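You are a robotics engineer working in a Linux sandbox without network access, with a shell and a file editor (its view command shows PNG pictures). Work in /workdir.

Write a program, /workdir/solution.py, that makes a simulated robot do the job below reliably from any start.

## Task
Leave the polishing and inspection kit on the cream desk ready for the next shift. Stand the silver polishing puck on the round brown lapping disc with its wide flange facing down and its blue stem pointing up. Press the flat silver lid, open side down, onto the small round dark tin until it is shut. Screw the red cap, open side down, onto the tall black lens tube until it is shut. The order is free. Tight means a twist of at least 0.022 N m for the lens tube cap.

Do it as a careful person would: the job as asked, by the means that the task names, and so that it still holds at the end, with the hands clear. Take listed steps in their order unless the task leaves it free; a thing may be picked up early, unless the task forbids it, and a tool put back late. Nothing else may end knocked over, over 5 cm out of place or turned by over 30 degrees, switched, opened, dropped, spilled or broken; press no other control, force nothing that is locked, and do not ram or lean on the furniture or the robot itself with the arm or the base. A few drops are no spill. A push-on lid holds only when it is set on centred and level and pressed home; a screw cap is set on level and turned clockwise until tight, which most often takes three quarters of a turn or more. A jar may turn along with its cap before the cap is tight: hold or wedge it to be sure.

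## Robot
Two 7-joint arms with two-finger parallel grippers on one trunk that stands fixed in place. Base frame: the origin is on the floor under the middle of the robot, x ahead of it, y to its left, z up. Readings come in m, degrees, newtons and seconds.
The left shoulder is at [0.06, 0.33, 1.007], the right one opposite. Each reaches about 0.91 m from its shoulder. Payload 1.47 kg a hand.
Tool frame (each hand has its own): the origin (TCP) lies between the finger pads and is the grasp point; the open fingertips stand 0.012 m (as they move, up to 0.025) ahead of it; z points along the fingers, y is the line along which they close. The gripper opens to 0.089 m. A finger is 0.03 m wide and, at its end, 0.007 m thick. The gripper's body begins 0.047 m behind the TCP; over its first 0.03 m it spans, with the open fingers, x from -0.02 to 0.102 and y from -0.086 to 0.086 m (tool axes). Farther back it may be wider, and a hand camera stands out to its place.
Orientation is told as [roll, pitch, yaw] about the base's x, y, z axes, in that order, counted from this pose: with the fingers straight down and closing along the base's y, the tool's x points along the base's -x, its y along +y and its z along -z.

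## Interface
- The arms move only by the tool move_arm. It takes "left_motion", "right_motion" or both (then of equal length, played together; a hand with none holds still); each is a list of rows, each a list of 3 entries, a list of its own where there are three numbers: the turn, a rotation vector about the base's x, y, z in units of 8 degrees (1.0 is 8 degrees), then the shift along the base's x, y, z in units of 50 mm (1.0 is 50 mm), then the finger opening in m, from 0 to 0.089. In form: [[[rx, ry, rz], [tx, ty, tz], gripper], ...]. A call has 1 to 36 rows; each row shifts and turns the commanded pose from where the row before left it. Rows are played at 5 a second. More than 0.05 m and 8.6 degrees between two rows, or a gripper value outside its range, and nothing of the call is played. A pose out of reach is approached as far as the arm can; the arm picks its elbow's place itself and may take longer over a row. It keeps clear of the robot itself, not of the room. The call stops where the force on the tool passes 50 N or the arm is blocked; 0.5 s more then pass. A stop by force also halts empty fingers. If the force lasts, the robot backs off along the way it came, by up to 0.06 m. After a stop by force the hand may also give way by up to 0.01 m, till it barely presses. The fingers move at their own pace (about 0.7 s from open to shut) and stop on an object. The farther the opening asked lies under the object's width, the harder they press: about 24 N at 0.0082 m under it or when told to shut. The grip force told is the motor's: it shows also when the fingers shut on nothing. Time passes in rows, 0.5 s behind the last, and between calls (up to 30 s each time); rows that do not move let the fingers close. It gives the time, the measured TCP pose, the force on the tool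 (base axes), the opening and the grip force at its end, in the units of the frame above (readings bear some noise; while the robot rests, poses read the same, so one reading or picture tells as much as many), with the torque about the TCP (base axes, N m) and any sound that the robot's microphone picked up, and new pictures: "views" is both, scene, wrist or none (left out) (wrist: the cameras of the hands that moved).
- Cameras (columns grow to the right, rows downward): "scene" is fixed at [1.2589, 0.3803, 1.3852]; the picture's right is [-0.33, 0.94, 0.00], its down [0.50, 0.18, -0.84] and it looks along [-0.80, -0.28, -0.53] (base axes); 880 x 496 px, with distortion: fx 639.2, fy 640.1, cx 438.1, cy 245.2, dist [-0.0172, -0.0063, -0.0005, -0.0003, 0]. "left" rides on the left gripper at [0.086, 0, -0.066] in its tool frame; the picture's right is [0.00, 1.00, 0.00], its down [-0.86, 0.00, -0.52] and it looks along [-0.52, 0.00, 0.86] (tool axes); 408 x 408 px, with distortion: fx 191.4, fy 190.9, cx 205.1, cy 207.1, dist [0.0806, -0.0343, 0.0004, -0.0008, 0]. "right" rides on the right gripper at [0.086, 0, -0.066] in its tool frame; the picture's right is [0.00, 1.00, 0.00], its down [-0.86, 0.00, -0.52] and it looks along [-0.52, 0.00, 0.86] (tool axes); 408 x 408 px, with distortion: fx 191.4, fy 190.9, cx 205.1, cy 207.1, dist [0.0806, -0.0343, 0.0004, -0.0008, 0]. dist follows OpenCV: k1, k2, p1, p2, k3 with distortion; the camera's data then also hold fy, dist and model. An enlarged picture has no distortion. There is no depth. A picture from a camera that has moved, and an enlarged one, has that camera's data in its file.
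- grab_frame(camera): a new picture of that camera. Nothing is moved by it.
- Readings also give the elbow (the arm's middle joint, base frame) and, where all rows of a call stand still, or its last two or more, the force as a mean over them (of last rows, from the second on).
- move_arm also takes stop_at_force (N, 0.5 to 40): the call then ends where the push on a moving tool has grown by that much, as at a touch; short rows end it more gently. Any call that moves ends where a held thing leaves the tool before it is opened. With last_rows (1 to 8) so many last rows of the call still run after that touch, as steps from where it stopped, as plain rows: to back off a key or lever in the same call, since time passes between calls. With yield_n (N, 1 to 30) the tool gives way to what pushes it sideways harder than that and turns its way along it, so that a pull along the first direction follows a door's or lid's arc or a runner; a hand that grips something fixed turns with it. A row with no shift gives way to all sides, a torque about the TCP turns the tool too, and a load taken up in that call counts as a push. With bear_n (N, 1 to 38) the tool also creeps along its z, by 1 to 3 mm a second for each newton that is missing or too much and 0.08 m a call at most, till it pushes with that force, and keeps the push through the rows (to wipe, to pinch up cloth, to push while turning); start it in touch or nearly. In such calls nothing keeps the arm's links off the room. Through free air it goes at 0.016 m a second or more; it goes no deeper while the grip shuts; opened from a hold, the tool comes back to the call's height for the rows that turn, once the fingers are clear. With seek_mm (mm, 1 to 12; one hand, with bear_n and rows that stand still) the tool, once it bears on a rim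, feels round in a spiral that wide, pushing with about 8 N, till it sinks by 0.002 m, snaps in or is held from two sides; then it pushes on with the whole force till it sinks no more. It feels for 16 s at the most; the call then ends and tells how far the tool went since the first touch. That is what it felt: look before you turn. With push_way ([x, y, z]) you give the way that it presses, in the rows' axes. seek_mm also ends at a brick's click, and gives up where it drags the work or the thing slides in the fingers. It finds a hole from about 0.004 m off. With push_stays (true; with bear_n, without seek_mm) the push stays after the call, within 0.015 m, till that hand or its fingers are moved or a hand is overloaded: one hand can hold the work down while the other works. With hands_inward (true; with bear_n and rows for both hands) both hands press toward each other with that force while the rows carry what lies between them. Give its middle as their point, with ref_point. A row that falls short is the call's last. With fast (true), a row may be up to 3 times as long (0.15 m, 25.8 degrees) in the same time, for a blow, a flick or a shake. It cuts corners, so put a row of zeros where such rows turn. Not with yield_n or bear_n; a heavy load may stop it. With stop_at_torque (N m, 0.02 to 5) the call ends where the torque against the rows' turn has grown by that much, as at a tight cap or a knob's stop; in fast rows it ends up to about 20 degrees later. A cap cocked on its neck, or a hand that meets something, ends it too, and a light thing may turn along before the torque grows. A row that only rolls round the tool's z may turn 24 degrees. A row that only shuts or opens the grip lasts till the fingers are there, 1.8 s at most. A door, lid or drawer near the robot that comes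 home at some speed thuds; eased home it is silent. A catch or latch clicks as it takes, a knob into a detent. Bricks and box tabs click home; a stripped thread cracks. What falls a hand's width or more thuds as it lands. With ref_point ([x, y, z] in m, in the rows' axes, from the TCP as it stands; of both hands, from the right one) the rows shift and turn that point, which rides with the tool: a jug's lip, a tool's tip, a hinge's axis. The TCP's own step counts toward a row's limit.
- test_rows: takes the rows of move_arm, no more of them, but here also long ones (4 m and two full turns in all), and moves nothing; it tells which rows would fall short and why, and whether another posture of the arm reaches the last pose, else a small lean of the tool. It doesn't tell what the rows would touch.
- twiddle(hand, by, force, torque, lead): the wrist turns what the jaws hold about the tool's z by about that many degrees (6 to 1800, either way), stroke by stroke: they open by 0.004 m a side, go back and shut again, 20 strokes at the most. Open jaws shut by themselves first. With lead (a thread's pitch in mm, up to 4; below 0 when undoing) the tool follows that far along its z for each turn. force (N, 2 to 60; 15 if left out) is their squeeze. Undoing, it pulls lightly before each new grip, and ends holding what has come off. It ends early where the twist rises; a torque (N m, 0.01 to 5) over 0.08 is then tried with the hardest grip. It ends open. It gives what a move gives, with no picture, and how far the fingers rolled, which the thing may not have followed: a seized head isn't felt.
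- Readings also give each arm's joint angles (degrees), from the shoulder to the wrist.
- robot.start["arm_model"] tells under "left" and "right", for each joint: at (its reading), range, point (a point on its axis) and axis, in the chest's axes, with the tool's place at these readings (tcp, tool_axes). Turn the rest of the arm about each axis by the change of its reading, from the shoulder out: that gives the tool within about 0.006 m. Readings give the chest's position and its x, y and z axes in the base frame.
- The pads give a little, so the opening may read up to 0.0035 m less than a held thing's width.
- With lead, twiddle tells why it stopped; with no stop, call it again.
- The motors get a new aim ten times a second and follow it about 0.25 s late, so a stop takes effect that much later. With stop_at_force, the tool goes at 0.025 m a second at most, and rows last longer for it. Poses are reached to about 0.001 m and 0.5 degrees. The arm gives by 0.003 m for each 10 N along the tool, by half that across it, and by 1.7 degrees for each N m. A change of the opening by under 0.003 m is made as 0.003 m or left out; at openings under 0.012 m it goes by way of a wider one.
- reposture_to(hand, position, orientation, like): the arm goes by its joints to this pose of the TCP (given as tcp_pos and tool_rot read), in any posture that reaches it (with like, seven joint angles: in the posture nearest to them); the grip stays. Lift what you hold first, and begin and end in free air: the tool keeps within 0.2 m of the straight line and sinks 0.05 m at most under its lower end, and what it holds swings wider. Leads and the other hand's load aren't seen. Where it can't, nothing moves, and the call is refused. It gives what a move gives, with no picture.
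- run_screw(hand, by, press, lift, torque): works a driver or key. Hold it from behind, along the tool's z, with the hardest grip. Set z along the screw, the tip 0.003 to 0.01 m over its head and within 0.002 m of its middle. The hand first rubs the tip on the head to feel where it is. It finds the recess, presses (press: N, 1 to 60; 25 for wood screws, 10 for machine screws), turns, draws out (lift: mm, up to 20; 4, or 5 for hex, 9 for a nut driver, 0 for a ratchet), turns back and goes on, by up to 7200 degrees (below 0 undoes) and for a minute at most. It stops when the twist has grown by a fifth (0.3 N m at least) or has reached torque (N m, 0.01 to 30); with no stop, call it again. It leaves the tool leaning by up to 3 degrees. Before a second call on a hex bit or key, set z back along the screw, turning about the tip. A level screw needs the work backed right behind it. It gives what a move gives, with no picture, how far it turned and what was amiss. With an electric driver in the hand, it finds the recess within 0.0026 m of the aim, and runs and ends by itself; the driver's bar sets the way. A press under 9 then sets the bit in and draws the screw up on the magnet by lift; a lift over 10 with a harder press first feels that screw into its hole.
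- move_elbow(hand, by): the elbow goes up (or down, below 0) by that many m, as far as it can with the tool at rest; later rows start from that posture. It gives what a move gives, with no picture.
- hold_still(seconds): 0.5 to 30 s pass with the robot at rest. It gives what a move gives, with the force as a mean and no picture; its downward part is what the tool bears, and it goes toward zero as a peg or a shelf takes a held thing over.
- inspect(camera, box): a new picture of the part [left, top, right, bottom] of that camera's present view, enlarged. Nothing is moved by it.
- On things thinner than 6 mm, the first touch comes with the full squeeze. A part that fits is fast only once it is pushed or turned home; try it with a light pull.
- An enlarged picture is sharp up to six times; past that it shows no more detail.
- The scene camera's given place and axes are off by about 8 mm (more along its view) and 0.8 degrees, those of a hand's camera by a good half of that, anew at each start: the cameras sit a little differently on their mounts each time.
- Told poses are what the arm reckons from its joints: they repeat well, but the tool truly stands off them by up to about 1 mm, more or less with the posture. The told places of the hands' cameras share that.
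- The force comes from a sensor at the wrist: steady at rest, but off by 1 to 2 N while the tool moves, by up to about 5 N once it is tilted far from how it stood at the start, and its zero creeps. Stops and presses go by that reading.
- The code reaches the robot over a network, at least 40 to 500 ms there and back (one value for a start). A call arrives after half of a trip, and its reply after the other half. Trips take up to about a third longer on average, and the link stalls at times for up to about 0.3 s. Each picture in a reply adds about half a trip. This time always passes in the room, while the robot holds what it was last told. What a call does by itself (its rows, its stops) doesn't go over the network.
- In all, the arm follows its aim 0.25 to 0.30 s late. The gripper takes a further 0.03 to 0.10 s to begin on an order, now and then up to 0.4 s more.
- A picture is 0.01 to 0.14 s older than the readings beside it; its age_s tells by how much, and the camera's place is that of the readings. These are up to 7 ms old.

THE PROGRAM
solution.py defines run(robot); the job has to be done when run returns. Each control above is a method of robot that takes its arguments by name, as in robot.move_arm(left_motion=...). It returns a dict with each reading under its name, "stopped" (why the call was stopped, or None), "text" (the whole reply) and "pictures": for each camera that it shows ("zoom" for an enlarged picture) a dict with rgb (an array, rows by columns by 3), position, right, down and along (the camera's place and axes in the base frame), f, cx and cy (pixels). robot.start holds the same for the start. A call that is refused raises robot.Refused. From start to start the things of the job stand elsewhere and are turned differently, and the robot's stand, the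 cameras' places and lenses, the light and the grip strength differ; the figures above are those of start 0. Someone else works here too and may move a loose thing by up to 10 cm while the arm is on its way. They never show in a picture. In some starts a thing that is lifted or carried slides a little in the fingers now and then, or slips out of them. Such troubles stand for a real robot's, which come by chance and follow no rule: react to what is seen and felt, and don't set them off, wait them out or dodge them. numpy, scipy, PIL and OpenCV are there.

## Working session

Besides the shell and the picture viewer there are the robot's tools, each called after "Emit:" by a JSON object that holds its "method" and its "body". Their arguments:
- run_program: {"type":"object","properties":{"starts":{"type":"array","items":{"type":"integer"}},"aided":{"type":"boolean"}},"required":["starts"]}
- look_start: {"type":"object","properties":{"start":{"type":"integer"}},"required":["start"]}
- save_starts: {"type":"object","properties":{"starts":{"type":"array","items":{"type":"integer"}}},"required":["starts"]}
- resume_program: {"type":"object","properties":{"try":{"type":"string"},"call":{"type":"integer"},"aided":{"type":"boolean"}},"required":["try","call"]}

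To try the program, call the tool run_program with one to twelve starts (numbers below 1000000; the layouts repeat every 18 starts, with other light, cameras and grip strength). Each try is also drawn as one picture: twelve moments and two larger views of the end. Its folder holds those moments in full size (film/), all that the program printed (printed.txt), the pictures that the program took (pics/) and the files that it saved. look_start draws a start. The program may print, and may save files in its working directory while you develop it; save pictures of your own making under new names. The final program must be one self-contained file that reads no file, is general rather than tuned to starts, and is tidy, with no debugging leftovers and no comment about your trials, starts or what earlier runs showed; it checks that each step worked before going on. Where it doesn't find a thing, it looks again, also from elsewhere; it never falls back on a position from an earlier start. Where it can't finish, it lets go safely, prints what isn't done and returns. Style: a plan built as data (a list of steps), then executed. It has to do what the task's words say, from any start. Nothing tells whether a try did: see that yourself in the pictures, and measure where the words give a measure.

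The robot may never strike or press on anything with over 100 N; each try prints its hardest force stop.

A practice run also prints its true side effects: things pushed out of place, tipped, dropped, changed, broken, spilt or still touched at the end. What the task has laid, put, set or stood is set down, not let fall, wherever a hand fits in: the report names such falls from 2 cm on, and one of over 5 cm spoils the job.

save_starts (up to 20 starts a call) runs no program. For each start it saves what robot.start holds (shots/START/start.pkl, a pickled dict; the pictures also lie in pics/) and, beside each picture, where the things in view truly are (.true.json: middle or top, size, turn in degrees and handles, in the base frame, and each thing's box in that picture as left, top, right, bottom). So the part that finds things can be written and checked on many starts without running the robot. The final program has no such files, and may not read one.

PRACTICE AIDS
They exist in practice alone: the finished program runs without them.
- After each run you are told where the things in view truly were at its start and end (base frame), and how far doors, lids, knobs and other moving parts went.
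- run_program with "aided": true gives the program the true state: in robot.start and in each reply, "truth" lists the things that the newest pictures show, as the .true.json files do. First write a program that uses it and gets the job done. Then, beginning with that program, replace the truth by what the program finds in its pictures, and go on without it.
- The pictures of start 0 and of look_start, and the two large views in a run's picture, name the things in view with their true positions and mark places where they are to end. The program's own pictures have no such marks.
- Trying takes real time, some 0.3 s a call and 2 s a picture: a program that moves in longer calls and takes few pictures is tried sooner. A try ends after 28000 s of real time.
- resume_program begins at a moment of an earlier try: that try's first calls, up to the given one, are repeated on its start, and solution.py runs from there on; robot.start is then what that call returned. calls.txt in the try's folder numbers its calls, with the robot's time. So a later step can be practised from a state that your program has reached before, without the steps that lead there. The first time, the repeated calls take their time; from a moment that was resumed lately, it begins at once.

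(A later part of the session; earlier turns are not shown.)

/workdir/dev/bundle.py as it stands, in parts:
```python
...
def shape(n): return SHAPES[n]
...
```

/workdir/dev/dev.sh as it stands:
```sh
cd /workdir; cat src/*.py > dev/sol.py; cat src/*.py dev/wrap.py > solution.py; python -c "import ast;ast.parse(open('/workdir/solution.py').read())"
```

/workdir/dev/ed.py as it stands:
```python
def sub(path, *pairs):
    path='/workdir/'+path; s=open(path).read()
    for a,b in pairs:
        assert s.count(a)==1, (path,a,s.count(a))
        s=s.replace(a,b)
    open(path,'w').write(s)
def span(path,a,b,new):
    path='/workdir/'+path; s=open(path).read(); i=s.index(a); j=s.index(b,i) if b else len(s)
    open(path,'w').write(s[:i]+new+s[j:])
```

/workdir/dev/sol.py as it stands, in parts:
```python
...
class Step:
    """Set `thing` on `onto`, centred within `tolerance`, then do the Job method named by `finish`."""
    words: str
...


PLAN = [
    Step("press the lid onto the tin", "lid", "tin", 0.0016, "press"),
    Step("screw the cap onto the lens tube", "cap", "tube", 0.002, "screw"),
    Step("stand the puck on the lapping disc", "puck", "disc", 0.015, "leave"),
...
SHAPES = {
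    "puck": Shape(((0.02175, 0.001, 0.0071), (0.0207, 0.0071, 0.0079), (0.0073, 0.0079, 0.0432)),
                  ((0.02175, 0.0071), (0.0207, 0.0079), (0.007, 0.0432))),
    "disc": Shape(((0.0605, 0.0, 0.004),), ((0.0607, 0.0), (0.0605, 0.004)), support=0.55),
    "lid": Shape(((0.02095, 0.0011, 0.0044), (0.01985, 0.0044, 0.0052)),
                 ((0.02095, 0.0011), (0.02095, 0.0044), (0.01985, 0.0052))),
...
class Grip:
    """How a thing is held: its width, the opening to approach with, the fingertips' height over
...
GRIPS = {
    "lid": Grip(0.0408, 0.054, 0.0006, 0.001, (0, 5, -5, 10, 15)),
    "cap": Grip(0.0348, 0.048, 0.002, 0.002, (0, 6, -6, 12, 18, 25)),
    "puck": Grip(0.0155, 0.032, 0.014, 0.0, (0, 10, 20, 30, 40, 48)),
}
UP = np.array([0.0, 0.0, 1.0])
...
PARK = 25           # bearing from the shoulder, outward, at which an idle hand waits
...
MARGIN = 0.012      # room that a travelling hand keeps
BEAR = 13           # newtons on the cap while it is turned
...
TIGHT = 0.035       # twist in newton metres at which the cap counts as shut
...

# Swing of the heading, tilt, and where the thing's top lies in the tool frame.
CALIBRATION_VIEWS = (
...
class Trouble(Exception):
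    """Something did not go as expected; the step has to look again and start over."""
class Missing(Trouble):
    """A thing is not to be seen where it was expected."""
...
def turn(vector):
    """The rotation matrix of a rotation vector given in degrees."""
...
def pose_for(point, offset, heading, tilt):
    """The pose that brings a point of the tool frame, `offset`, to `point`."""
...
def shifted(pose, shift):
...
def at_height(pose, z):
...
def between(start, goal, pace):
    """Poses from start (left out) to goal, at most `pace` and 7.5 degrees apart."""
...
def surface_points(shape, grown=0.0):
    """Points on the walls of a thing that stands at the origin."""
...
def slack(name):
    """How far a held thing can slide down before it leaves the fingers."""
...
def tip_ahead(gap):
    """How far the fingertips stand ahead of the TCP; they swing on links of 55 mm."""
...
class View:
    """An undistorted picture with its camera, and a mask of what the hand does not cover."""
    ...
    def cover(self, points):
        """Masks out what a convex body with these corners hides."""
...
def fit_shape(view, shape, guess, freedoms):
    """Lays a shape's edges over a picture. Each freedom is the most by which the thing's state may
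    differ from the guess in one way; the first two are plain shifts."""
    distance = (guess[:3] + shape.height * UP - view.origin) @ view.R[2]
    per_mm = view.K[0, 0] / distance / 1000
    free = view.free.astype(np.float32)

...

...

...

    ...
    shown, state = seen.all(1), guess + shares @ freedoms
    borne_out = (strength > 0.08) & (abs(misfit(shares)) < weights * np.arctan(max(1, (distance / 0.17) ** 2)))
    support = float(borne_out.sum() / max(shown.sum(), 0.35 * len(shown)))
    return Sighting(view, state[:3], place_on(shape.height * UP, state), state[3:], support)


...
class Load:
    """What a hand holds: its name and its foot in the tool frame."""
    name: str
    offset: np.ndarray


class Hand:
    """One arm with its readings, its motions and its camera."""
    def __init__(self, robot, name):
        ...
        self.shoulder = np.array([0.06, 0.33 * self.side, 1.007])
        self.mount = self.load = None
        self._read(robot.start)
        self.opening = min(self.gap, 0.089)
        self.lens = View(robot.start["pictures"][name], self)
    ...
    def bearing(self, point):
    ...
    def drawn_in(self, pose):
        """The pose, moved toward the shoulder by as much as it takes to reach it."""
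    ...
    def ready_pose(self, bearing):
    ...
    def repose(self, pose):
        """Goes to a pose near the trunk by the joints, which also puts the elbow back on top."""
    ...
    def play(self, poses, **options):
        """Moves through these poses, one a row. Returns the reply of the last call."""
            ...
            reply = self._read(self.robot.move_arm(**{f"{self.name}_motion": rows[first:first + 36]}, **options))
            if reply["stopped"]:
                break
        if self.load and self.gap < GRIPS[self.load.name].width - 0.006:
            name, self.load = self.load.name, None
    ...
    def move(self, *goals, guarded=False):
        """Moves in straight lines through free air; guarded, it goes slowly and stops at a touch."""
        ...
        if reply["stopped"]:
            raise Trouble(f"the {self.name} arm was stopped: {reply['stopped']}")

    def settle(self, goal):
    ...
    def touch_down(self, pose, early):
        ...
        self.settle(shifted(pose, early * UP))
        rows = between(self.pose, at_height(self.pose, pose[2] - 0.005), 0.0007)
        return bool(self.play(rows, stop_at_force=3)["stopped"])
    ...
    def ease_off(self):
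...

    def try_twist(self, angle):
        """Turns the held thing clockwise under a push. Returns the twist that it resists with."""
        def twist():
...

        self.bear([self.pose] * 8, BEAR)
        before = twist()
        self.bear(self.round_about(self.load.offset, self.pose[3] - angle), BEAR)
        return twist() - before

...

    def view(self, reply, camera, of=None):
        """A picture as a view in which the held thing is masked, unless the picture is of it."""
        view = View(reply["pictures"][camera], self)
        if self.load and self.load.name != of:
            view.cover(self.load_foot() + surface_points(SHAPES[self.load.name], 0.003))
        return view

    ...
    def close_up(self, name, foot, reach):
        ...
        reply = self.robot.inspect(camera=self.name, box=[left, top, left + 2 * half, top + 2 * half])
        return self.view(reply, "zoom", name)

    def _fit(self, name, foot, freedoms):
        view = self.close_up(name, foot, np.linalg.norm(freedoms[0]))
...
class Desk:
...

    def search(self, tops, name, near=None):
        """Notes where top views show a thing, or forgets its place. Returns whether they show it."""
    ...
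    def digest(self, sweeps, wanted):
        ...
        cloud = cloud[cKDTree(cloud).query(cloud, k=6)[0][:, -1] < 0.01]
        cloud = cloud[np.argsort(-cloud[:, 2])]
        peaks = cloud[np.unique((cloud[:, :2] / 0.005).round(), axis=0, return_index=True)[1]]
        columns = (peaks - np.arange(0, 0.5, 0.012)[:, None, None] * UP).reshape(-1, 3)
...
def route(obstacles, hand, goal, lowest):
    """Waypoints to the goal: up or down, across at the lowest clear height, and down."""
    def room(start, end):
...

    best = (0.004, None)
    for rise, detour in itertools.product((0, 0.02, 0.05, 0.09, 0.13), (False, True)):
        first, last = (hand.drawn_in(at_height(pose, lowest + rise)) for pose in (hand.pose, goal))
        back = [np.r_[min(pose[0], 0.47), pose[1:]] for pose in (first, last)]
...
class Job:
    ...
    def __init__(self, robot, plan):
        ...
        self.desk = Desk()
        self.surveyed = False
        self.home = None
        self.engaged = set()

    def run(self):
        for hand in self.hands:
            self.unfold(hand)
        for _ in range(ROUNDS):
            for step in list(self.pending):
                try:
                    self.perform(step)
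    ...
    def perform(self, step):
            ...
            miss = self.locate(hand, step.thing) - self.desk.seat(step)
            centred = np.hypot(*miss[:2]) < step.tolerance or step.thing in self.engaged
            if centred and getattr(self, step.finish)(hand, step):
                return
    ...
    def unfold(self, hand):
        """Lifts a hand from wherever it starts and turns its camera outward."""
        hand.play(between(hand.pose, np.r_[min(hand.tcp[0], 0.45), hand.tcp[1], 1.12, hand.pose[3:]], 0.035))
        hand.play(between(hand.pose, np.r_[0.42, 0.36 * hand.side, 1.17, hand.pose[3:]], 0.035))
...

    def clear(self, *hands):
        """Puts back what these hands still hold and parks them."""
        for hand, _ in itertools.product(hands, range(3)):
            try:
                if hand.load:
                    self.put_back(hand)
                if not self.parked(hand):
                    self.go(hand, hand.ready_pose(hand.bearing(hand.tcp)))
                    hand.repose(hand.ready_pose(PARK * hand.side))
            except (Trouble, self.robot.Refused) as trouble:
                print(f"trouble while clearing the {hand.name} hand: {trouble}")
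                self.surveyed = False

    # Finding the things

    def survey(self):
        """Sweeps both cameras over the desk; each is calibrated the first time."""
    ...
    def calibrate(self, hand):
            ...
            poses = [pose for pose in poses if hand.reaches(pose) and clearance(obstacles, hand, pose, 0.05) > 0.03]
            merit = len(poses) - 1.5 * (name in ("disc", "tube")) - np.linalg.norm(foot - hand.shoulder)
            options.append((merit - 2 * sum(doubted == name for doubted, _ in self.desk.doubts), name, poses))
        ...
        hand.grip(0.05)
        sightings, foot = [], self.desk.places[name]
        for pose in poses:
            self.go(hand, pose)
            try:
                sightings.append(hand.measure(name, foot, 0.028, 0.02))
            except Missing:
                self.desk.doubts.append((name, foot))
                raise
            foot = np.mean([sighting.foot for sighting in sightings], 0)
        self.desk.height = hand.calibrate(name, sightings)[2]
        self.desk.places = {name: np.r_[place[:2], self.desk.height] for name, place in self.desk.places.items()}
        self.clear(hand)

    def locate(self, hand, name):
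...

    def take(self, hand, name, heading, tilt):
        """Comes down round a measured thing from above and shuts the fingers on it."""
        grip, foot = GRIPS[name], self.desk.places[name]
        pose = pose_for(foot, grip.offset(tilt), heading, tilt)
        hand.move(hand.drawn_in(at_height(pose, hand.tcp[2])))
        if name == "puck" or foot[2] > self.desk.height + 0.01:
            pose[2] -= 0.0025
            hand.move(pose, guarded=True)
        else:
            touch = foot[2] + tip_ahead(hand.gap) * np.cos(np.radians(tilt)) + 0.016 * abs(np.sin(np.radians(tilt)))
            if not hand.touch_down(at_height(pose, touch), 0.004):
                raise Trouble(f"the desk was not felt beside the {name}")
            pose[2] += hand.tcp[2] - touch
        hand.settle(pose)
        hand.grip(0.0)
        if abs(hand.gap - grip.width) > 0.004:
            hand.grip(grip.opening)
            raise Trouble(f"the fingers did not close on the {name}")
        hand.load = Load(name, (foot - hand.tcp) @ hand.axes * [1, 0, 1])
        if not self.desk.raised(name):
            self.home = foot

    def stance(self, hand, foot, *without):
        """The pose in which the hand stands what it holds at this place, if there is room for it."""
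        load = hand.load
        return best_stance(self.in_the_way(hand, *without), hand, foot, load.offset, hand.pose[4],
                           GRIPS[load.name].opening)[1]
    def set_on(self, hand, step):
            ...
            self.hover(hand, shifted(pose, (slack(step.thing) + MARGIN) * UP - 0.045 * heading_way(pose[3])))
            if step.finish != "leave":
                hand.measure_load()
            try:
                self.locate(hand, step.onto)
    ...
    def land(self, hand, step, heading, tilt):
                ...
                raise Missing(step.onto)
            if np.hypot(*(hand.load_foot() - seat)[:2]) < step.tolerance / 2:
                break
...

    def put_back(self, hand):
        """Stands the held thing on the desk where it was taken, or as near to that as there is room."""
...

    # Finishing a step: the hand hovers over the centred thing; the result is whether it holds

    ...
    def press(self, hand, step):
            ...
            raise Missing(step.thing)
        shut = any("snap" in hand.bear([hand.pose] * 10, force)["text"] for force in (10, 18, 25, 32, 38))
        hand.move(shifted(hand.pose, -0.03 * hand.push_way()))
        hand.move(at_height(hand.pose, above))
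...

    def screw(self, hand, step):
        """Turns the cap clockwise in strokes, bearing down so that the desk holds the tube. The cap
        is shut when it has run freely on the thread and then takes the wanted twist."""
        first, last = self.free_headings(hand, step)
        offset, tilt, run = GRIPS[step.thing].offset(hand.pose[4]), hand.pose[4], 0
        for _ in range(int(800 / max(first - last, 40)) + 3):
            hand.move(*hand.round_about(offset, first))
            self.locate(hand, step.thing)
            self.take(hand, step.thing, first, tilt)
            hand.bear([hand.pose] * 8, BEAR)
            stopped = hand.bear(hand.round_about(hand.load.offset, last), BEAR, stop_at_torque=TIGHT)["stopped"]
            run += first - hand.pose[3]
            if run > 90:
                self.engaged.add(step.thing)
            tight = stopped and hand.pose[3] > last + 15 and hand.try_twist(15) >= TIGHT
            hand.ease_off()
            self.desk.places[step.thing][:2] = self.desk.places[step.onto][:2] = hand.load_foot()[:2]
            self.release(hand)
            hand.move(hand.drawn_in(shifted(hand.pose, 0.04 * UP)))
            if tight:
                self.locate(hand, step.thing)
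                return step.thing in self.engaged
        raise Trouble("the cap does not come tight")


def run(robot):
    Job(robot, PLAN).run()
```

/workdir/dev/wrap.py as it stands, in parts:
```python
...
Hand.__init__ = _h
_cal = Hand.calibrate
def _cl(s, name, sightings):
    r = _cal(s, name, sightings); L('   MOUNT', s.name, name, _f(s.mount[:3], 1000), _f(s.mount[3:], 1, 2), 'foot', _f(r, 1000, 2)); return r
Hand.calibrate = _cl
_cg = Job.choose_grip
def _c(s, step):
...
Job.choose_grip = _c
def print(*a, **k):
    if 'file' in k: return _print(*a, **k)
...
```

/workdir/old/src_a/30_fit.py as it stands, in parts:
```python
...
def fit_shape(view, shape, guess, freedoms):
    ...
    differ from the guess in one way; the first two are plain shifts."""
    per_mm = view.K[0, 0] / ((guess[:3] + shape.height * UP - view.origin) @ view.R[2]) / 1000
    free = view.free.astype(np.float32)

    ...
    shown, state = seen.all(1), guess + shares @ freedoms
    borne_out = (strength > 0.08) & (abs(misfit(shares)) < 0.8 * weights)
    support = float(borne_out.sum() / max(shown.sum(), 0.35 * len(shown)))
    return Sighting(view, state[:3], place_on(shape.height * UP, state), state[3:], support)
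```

View /tmp/m.png

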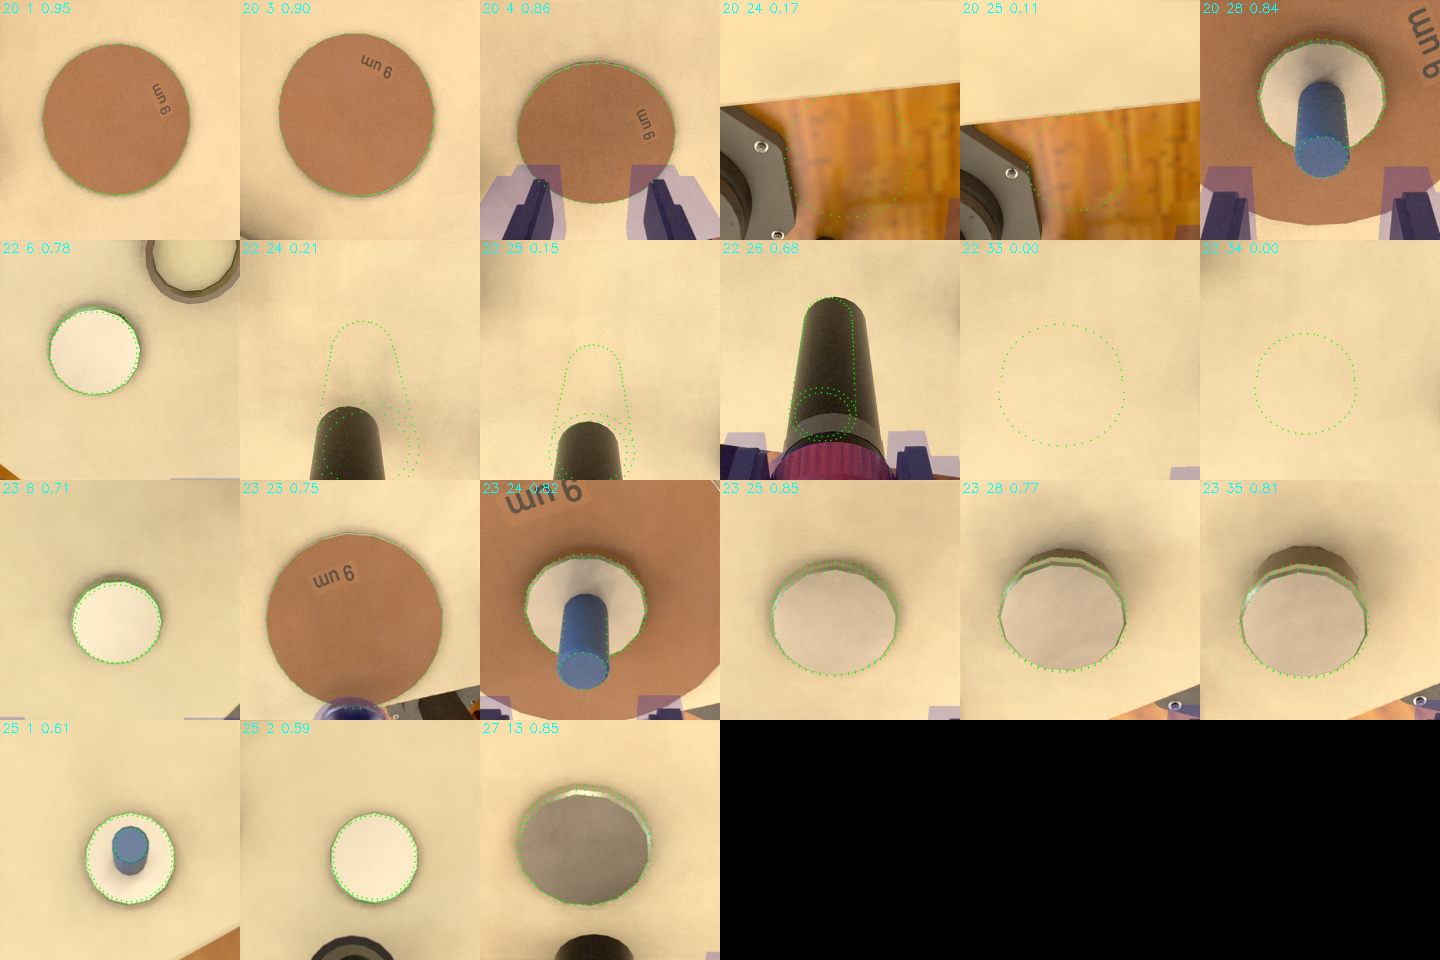

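```bash
cd /workdir && grep -oh "heard: .*" runs/*/log.txt runs/*/printed.txt | cut -c1-60 | sort | uniq -c; cp -r src old/src_b; python - <<'E'
import sys; sys.path.insert(0,'dev')
from ed import *
sub('src/30_fit.py',
("""    borne_out = (strength > 0.08) & (abs(misfit(shares)) < weights * np.arctan(max(1, (distance / 0.17) ** 2)))
""","""    borne_out = (strength > 0.08) & (abs(misfit(shares)) < 0.8 * weights)
"""),
("""    distance = (guess[:3] + shape.height * UP - view.origin) @ view.R[2]
    per_mm = view.K[0, 0] / distance / 1000
""","""    per_mm = view.K[0, 0] / ((guess[:3] + shape.height * UP - view.origin) @ view.R[2]) / 1000
"""))
sub('src/10_head.py',
('''"""Set `thing` on `onto`, centred within `tolerance`, then do the Job method named by `finish`."""''',
 '''"""Set `thing` on `onto`; once it rests within `tolerance` of its seat, do the Job method `finish`."""'''),
('"lid", "tin", 0.0016,','"lid", "tin", 0.0024,'),
('"cap", "tube", 0.002,','"cap", "tube", 0.02,'),
)
sub('src/40_hand.py',
('''    """What a hand holds: its name and its foot in the tool frame."""
    name: str
    offset: np.ndarray
''','''    """What a hand holds: its name, its foot in the tool frame, and the pose in which it was taken."""
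    name: str
    offset: np.ndarray
    source: np.ndarray
'''),
("""        self.mount = self.load = None
""","""        self.mount = self.load = None
        self.sightings, self.heard_snap = [], False
"""),
("""            if reply["stopped"]:
                break
""","""            self.heard_snap |= "snap" in reply["text"]
            if reply["stopped"]:
                break
"""),
('''was stopped: {reply['stopped']}")''','''was stopped on its way")'''),
("pose[2] - 0.005), 0.0007)","pose[2] - 0.007), 0.0007)"),
("""    def try_twist(self, angle):
""","""    def try_twist(self, angle, force):
"""),
("""        self.bear([self.pose] * 8, BEAR)
        before = twist()
        self.bear(self.round_about(self.load.offset, self.pose[3] - angle), BEAR)
""","""        self.bear([self.pose] * 8, force)
        before = twist()
        self.bear(self.round_about(self.load.offset, self.pose[3] - angle), force)
"""),
('''    def view(self, reply, camera, of=None):
        """A picture as a view in which the held thing is masked, unless the picture is of it."""
        view = View(reply["pictures"][camera], self)
        if self.load and self.load.name != of:
            view.cover(self.load_foot() + surface_points(SHAPES[self.load.name], 0.003))
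''','''    def view(self, reply, camera):
        """A picture as a view in which the held thing is masked."""
        view = View(reply["pictures"][camera], self)
        if self.load:
            view.cover(self.load_foot() + surface_points(SHAPES[self.load.name], 0.003))
'''),
('return self.view(reply, "zoom", name)','return self.view(reply, "zoom")'),
)
span('src/40_hand.py','    def _fit(self, name',None,'''    def measure(self, name, foot, reach=0.012, depth=0.002, leeway=0.0):
        """Measures an upright thing that stands within `reach` of this foot and `depth` of its level."""
        view = self.close_up(name, foot, reach)
        ray = view.origin - foot
        freedoms = np.array([[reach, 0, 0, 0, 0], [0, reach, 0, 0, 0], [*depth * ray / ray[2], 0, 0]])
        sighting = fit_shape(view, SHAPES[name], np.r_[foot, 0, 0], freedoms)
        if sighting.support < SHAPES[name].support - leeway:
            raise Missing(name)
        return sighting

    def fit_mount(self, desk=None):
        """Finds how the camera sits on the hand from its sightings of one thing on the desk.
        Returns the height of the desk, which is found along with it unless it is given."""
        def misfit(unknown):
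            shift, twist, foot = unknown[:3], unknown[3:6], np.r_[unknown[6:8], desk or unknown[8]]
            misses = [shift / 0.005, twist / 0.6]
            for sighting in self.sightings:
                view, top = sighting.view, foot + sighting.top - sighting.foot
                seen = view.R @ (sighting.top - view.origin)
                miss = turn(twist).T @ (view.R @ (top - view.origin) - shift) - seen
                misses.append((miss - 0.7 * seen * (miss @ seen) / (seen @ seen)) / 0.0002)
            return np.concatenate(misses)

        first = np.r_[np.zeros(6), np.mean([sighting.foot for sighting in self.sightings], 0)]
        result = least_squares(misfit, first, loss="soft_l1", x_scale="jac")
        if desk is None and np.percentile(abs(result.fun[6:]), 85) > 3:
            raise Trouble(f"the views of the {self.name} camera do not agree")
        self.mount = result.x[:6]
        return desk or result.x[8]
''')
sub('src/50_room.py',
("""        cloud = cloud[np.argsort(-cloud[:, 2])]
""","""        cloud = cloud[(cloud[:, 2] < self.height + 0.1) | (cKDTree(cloud).query(cloud, k=20)[0][:, -1] < 0.04)]
        cloud = cloud[np.argsort(-cloud[:, 2])]
"""),
("""    def search(self, tops""",'''    def level(self, height):
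        """Corrects the height of the desk and of the things on it."""
        self.places = {name: place + (height - self.height) * UP for name, place in self.places.items()}
        self.height = height

    def search(self, tops'''),
)
sub('src/60_job.py',
("""        self.surveyed = False
        self.home = None
        self.engaged = set()
""","""        self.surveyed = False
        self.felt_heights = []
        self.threaded = 0
"""),
("""            centred = np.hypot(*miss[:2]) < step.tolerance or step.thing in self.engaged
            if centred and getattr""","""            if np.hypot(*miss[:2]) < step.tolerance and getattr"""),
("""            for hand in self.hands:
                if hand.mount is None:
                    self.calibrate(hand)
""","""            for hand in self.hands:
                if hand.mount is None:
                    self.calibrate(hand)
            self.level(np.mean([hand.fit_mount() for hand in self.hands]))
"""),
("""- 1.5 * (name in ("disc", "tube")) - np""","""+ MARKS[name] - np"""),
("""        sightings, foot = [], self.desk.places[name]
        for pose in poses:
            self.go(hand, pose)
            try:
                sightings.append(hand.measure(name, foot, 0.028, 0.02))
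            except Missing:
                self.desk.doubts.append((name, foot))
                raise
            foot = np.mean([sighting.foot for sighting in sightings], 0)
        self.desk.height = hand.calibrate(name, sightings)[2]
        self.desk.places = {name: np.r_[place[:2], self.desk.height] for name, place in self.desk.places.items()}
        self.clear(hand)
""",'''        hand.sightings, foot = [], self.desk.places[name]
        try:
            for pose in poses:
                self.go(hand, pose)
                hand.sightings.append(hand.measure(name, foot, 0.028, 0.02, leeway=0.2))
                foot = np.mean([sighting.foot for sighting in hand.sightings], 0)
            hand.fit_mount()
        except Trouble:
            self.desk.doubts.append((name, foot))
            raise
        self.clear(hand)

    def level(self, height):
        """Takes a better height of the desk, which also pins down how the cameras sit."""
        self.desk.level(height)
        for hand in self.hands:
            hand.fit_mount(height)
'''),
("""            if step.finish != "leave":
                hand.measure_load()
""",""),
("< step.tolerance / 2:","< min(step.tolerance / 3, 0.001):"),
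("""        shut = any("snap" in hand.bear([hand.pose] * 10, force)["text"] for force in (10, 18, 25, 32, 38))
""","""        for force in (10, 18, 25, 32, 38):
            hand.bear([hand.pose] * 10, force)
            shut = any(each.heard_snap for each in self.hands)
            if shut:
                break
"""),
)
sub('src/10_head.py',("# Swing of the heading, tilt,","""# How well each thing serves as a mark for calibrating a camera.
MARKS = {"cap": 0.3, "tin": 0.2, "lid": 0.0, "puck": 0.0, "disc": -1.5, "tube": -1.5}

# Swing of the heading, tilt,"""))
span('src/60_job.py','    def clear(self','    # Finding the things','''    def clear(self, *hands):
        """Puts back what these hands still hold and parks them; if that fails, by the plainest way."""
        for hand, plain in itertools.product(hands, (False, False, True, True)):
            try:
                if hand.load:
                    self.put_down(hand, hand.pose if plain else hand.load.source)
                if plain and not self.parked(hand):
                    self.unfold(hand)
                elif not self.parked(hand):
                    self.go(hand, hand.ready_pose(hand.bearing(hand.tcp)))
                    hand.repose(hand.ready_pose(PARK * hand.side))
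            except (Trouble, self.robot.Refused) as trouble:
                print(f"trouble while clearing the {hand.name} hand: {trouble}")
                self.surveyed = False

''')
sub('src/60_job.py',('''        """Lifts a hand from wherever it starts and turns its camera outward."""
''','''        """Lifts a hand from wherever it is and parks it, with its camera turned outward."""
        hand.play(between(hand.pose, at_height(hand.pose, max(hand.tcp[2], 0.95)), 0.035))
'''))
span('src/60_job.py','    def take(self','    def stance(self','''    def take(self, hand, name, heading, tilt):
        """Comes down round a measured thing from above and shuts the fingers on it. A flat thing
        on the desk is taken as low as can be, so the fingertips feel for the desk first."""
        grip, foot = GRIPS[name], self.desk.places[name]
        pose = pose_for(foot, grip.offset(tilt), heading, tilt)
        feels = grip.tips < 0.005 and foot[2] < self.desk.height + 0.01
        hand.move(hand.drawn_in(at_height(pose, hand.tcp[2])))
        if feels:
            touch = foot[2] + tip_ahead(hand.gap) * np.cos(np.radians(tilt)) + 0.016 * abs(np.sin(np.radians(tilt)))
            if not hand.touch_down(at_height(pose, touch), 0.007):
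                raise Trouble(f"the desk was not felt beside the {name}")
            foot, pose = foot + (hand.tcp[2] - touch) * UP, shifted(pose, (hand.tcp[2] - touch) * UP)
        else:
            pose[2] -= 0.002
            hand.move(pose, guarded=True)
        hand.settle(pose)
        hand.grip(0.0)
        if abs(hand.gap - grip.width) > 0.004:
            hand.grip(grip.opening)
            raise Trouble(f"the fingers did not close on the {name}")
        hand.load = Load(name, (foot - hand.tcp) @ hand.axes * [1, 0, 1], hand.pose)
        if feels:
            self.felt_heights.append(foot[2])
            self.level(min(self.felt_heights))

''')
span('src/60_job.py','    def put_back(self','    # Finishing a step','''    def put_down(self, hand, pose):
        """Takes the held thing over to this pose and lowers it until it rests on something."""
        name = hand.load.name
        if pose is not hand.pose:
            self.go(hand, at_height(pose, max(hand.tcp[2], pose[2] + slack(name) + MARGIN)))
        drop = hand.load_foot()[2] - self.desk.height
        hand.touch_down(shifted(hand.pose, -drop * UP), drop)
        foot = hand.load_foot()
        self.desk.places[name] = foot if foot[2] > self.desk.height + slack(name) else at_height(foot, self.desk.height)
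        self.release(hand)

''')
span('src/60_job.py','    def screw(self','def run(robot)','''    def screw(self, hand, step):
        """Turns the cap clockwise in strokes, bearing down so that the desk holds the tube. The cap
        is shut when it has run freely on the thread and then takes the wanted twist."""
        first, last = self.free_headings(hand, step)
        offset, tilt = GRIPS[step.thing].offset(hand.pose[4]), hand.pose[4]
        for _ in range(int(800 / max(first - last, 40)) + 3):
            force = BEAR * (1.6 if self.threaded > 450 else 1)
            hand.move(*hand.round_about(offset, first))
            self.locate(hand, step.thing)
            self.take(hand, step.thing, first, tilt)
            hand.bear([hand.pose] * 8, force)
            stopped = hand.bear(hand.round_about(hand.load.offset, last), force, stop_at_torque=TIGHT)["stopped"]
            self.threaded += first - hand.pose[3]
            tight = stopped and hand.pose[3] > last + 15 and hand.try_twist(15, force) >= TIGHT
            hand.ease_off()
            self.desk.places[step.thing][:2] = self.desk.places[step.onto][:2] = hand.load_foot()[:2]
            self.release(hand)
            hand.move(hand.drawn_in(shifted(hand.pose, 0.04 * UP)))
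            if tight:
                self.locate(hand, step.thing)
                self.threaded *= self.threaded > 90
                return self.threaded > 0
        raise Trouble("the cap does not come tight")


''')
sub('dev/wrap.py',("""_cal = Hand.calibrate
def _cl(s, name, sightings):
    r = _cal(s, name, sightings); L('   MOUNT', s.name, name, _f(s.mount[:3], 1000), _f(s.mount[3:], 1, 2), 'foot', _f(r, 1000, 2)); return r
Hand.calibrate = _cl
""","""_cal = Hand.fit_mount
def _cl(s, desk=None):
    r = _cal(s, desk); L('   MOUNT' if desk is None else '   REMOUNT', s.name, _f(s.mount[:3], 1000), _f(s.mount[3:], 1, 2), f'z{r*1000:.1f}'); return r
Hand.fit_mount = _cl
"""))
E
sed -n '/def perform/,/Getting about/p' src/60_job.py; sh dev/dev.sh; python -m pyflakes dev/sol.py 2>&1 | head
```

```text
      8 heard: snap
      1 heard: snap']
      1 heard: thud
      1 heard: thud']
      2 heard: thud, thud, thud
    def perform(self, step):
        """Looks at the thing, and sets it on its target again until it is centred and finished."""
        if not self.surveyed:
            self.survey()
        for name in (step.thing, step.onto):
            if name not in self.desk.places:
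                raise Trouble(f"the {name} was not found")
        for _ in range(5):
            hand, pose = self.choose_grip(step)
            self.clear(*[other for other in self.hands if other is not hand])
            hand.grip(GRIPS[step.thing].opening)
            self.hover(hand, shifted(pose, HOVER * UP))
            miss = self.locate(hand, step.thing) - self.desk.seat(step)
            if np.hypot(*miss[:2]) < step.tolerance and getattr(self, step.finish)(hand, step):
                return
            self.take(hand, step.thing, *pose[3:])
            self.set_on(hand, step)
        raise Trouble(f"the {step.thing} does not seat on the {step.onto}")

    # Getting about
python3.13: No module named pyflakes
```

```bash
cd /workdir && grep -c "put_down" src/60_job.py && python - <<'E'
import sys; sys.path.insert(0,'dev')
from ed import *
sub('src/60_job.py',
("""        if feels:
            self.felt_heights""","""        if feels and not self.desk.raised(name):
            self.felt_heights"""),
("""            self.go(hand, at_height(pose, max(hand.tcp[2], pose[2] + slack(name) + MARGIN)))
""","""            self.go(hand, hand.drawn_in(at_height(pose, max(hand.tcp[2], pose[2] + slack(name) + MARGIN))))
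"""),
("""                self.threaded *= self.threaded > 90
                return self.threaded > 0
""","""                if self.threaded < 90:
                    self.threaded = 0
                return self.threaded > 0
"""))
sub('src/10_head.py',('Grip(0.0155, 0.032, 0.014,','Grip(0.0155, 0.032, 0.015,'))
sub('src/50_room.py',
("""    best = (0.004, None)
    for rise, detour in itertools.product((0, 0.02, 0.05, 0.09, 0.13), (False, True)):
""","""    best, options = (0.004, None), itertools.product((0, 0.02, 0.05, 0.09, 0.13), (False, True))
    for rise, detour in sorted(options, key=lambda option: option[1] and hand.load is not None):
"""),
('''across at the lowest clear height, and down."""''','''across at the lowest clear height, and down. The detour
    in front of the desk is the last choice for a hand that carries something."""'''))
sub('dev/wrap.py',("def print(*a, **k):","""_rt = route
def route(obstacles, hand, goal, lowest):
    w = _rt(obstacles, hand, goal, lowest)
    if w[0][2] > lowest + 0.001 or len(w) > 3: L('   ROUTE', hand.load and hand.load.name, f'+{1000*(w[0][2]-lowest):.0f}', 'detour' * (len(w) > 3))
    return w
def print(*a, **k):"""))
E
cat > dev/sm.sh <<'E'
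for r in "$@"; do echo "== $r"; grep "PRINT\|HELD\|TRUTH\| MOUNT\|GRIP\|ROUTE [lcp]\|^real\|passed its\|left the tool\|heard: th\|sup 0.[0-7]\|try_twist<screw 3" $r/log.txt | sed 's/ j3\/7 [-0-9]* / /; s/stopped in row/row/; s/^   //; s/ bearing.* room/ room/; s/PRINT done: \([a-z]*\).*/DONE \1/; s/.*bear<try_twist.*Tz \([-0-9.]*\).*/TWIST \1/; s/ tilt 0$//; s/ [0-9.]*s$//; s/MOUNT.* z/z/; s/PRINT trouble while trying to \([a-z]*\)[^:]*:/TROUBLE \1:/; s/ lean \[-*0.0 -*0.0\]//' | uniq | cut -c1-130 | tr '\n' '|' ; echo; done
E
sh dev/dev.sh; python -c "
import runpy; runpy.run_path('/workdir/dev/sol.py')"
```

```text
2
```

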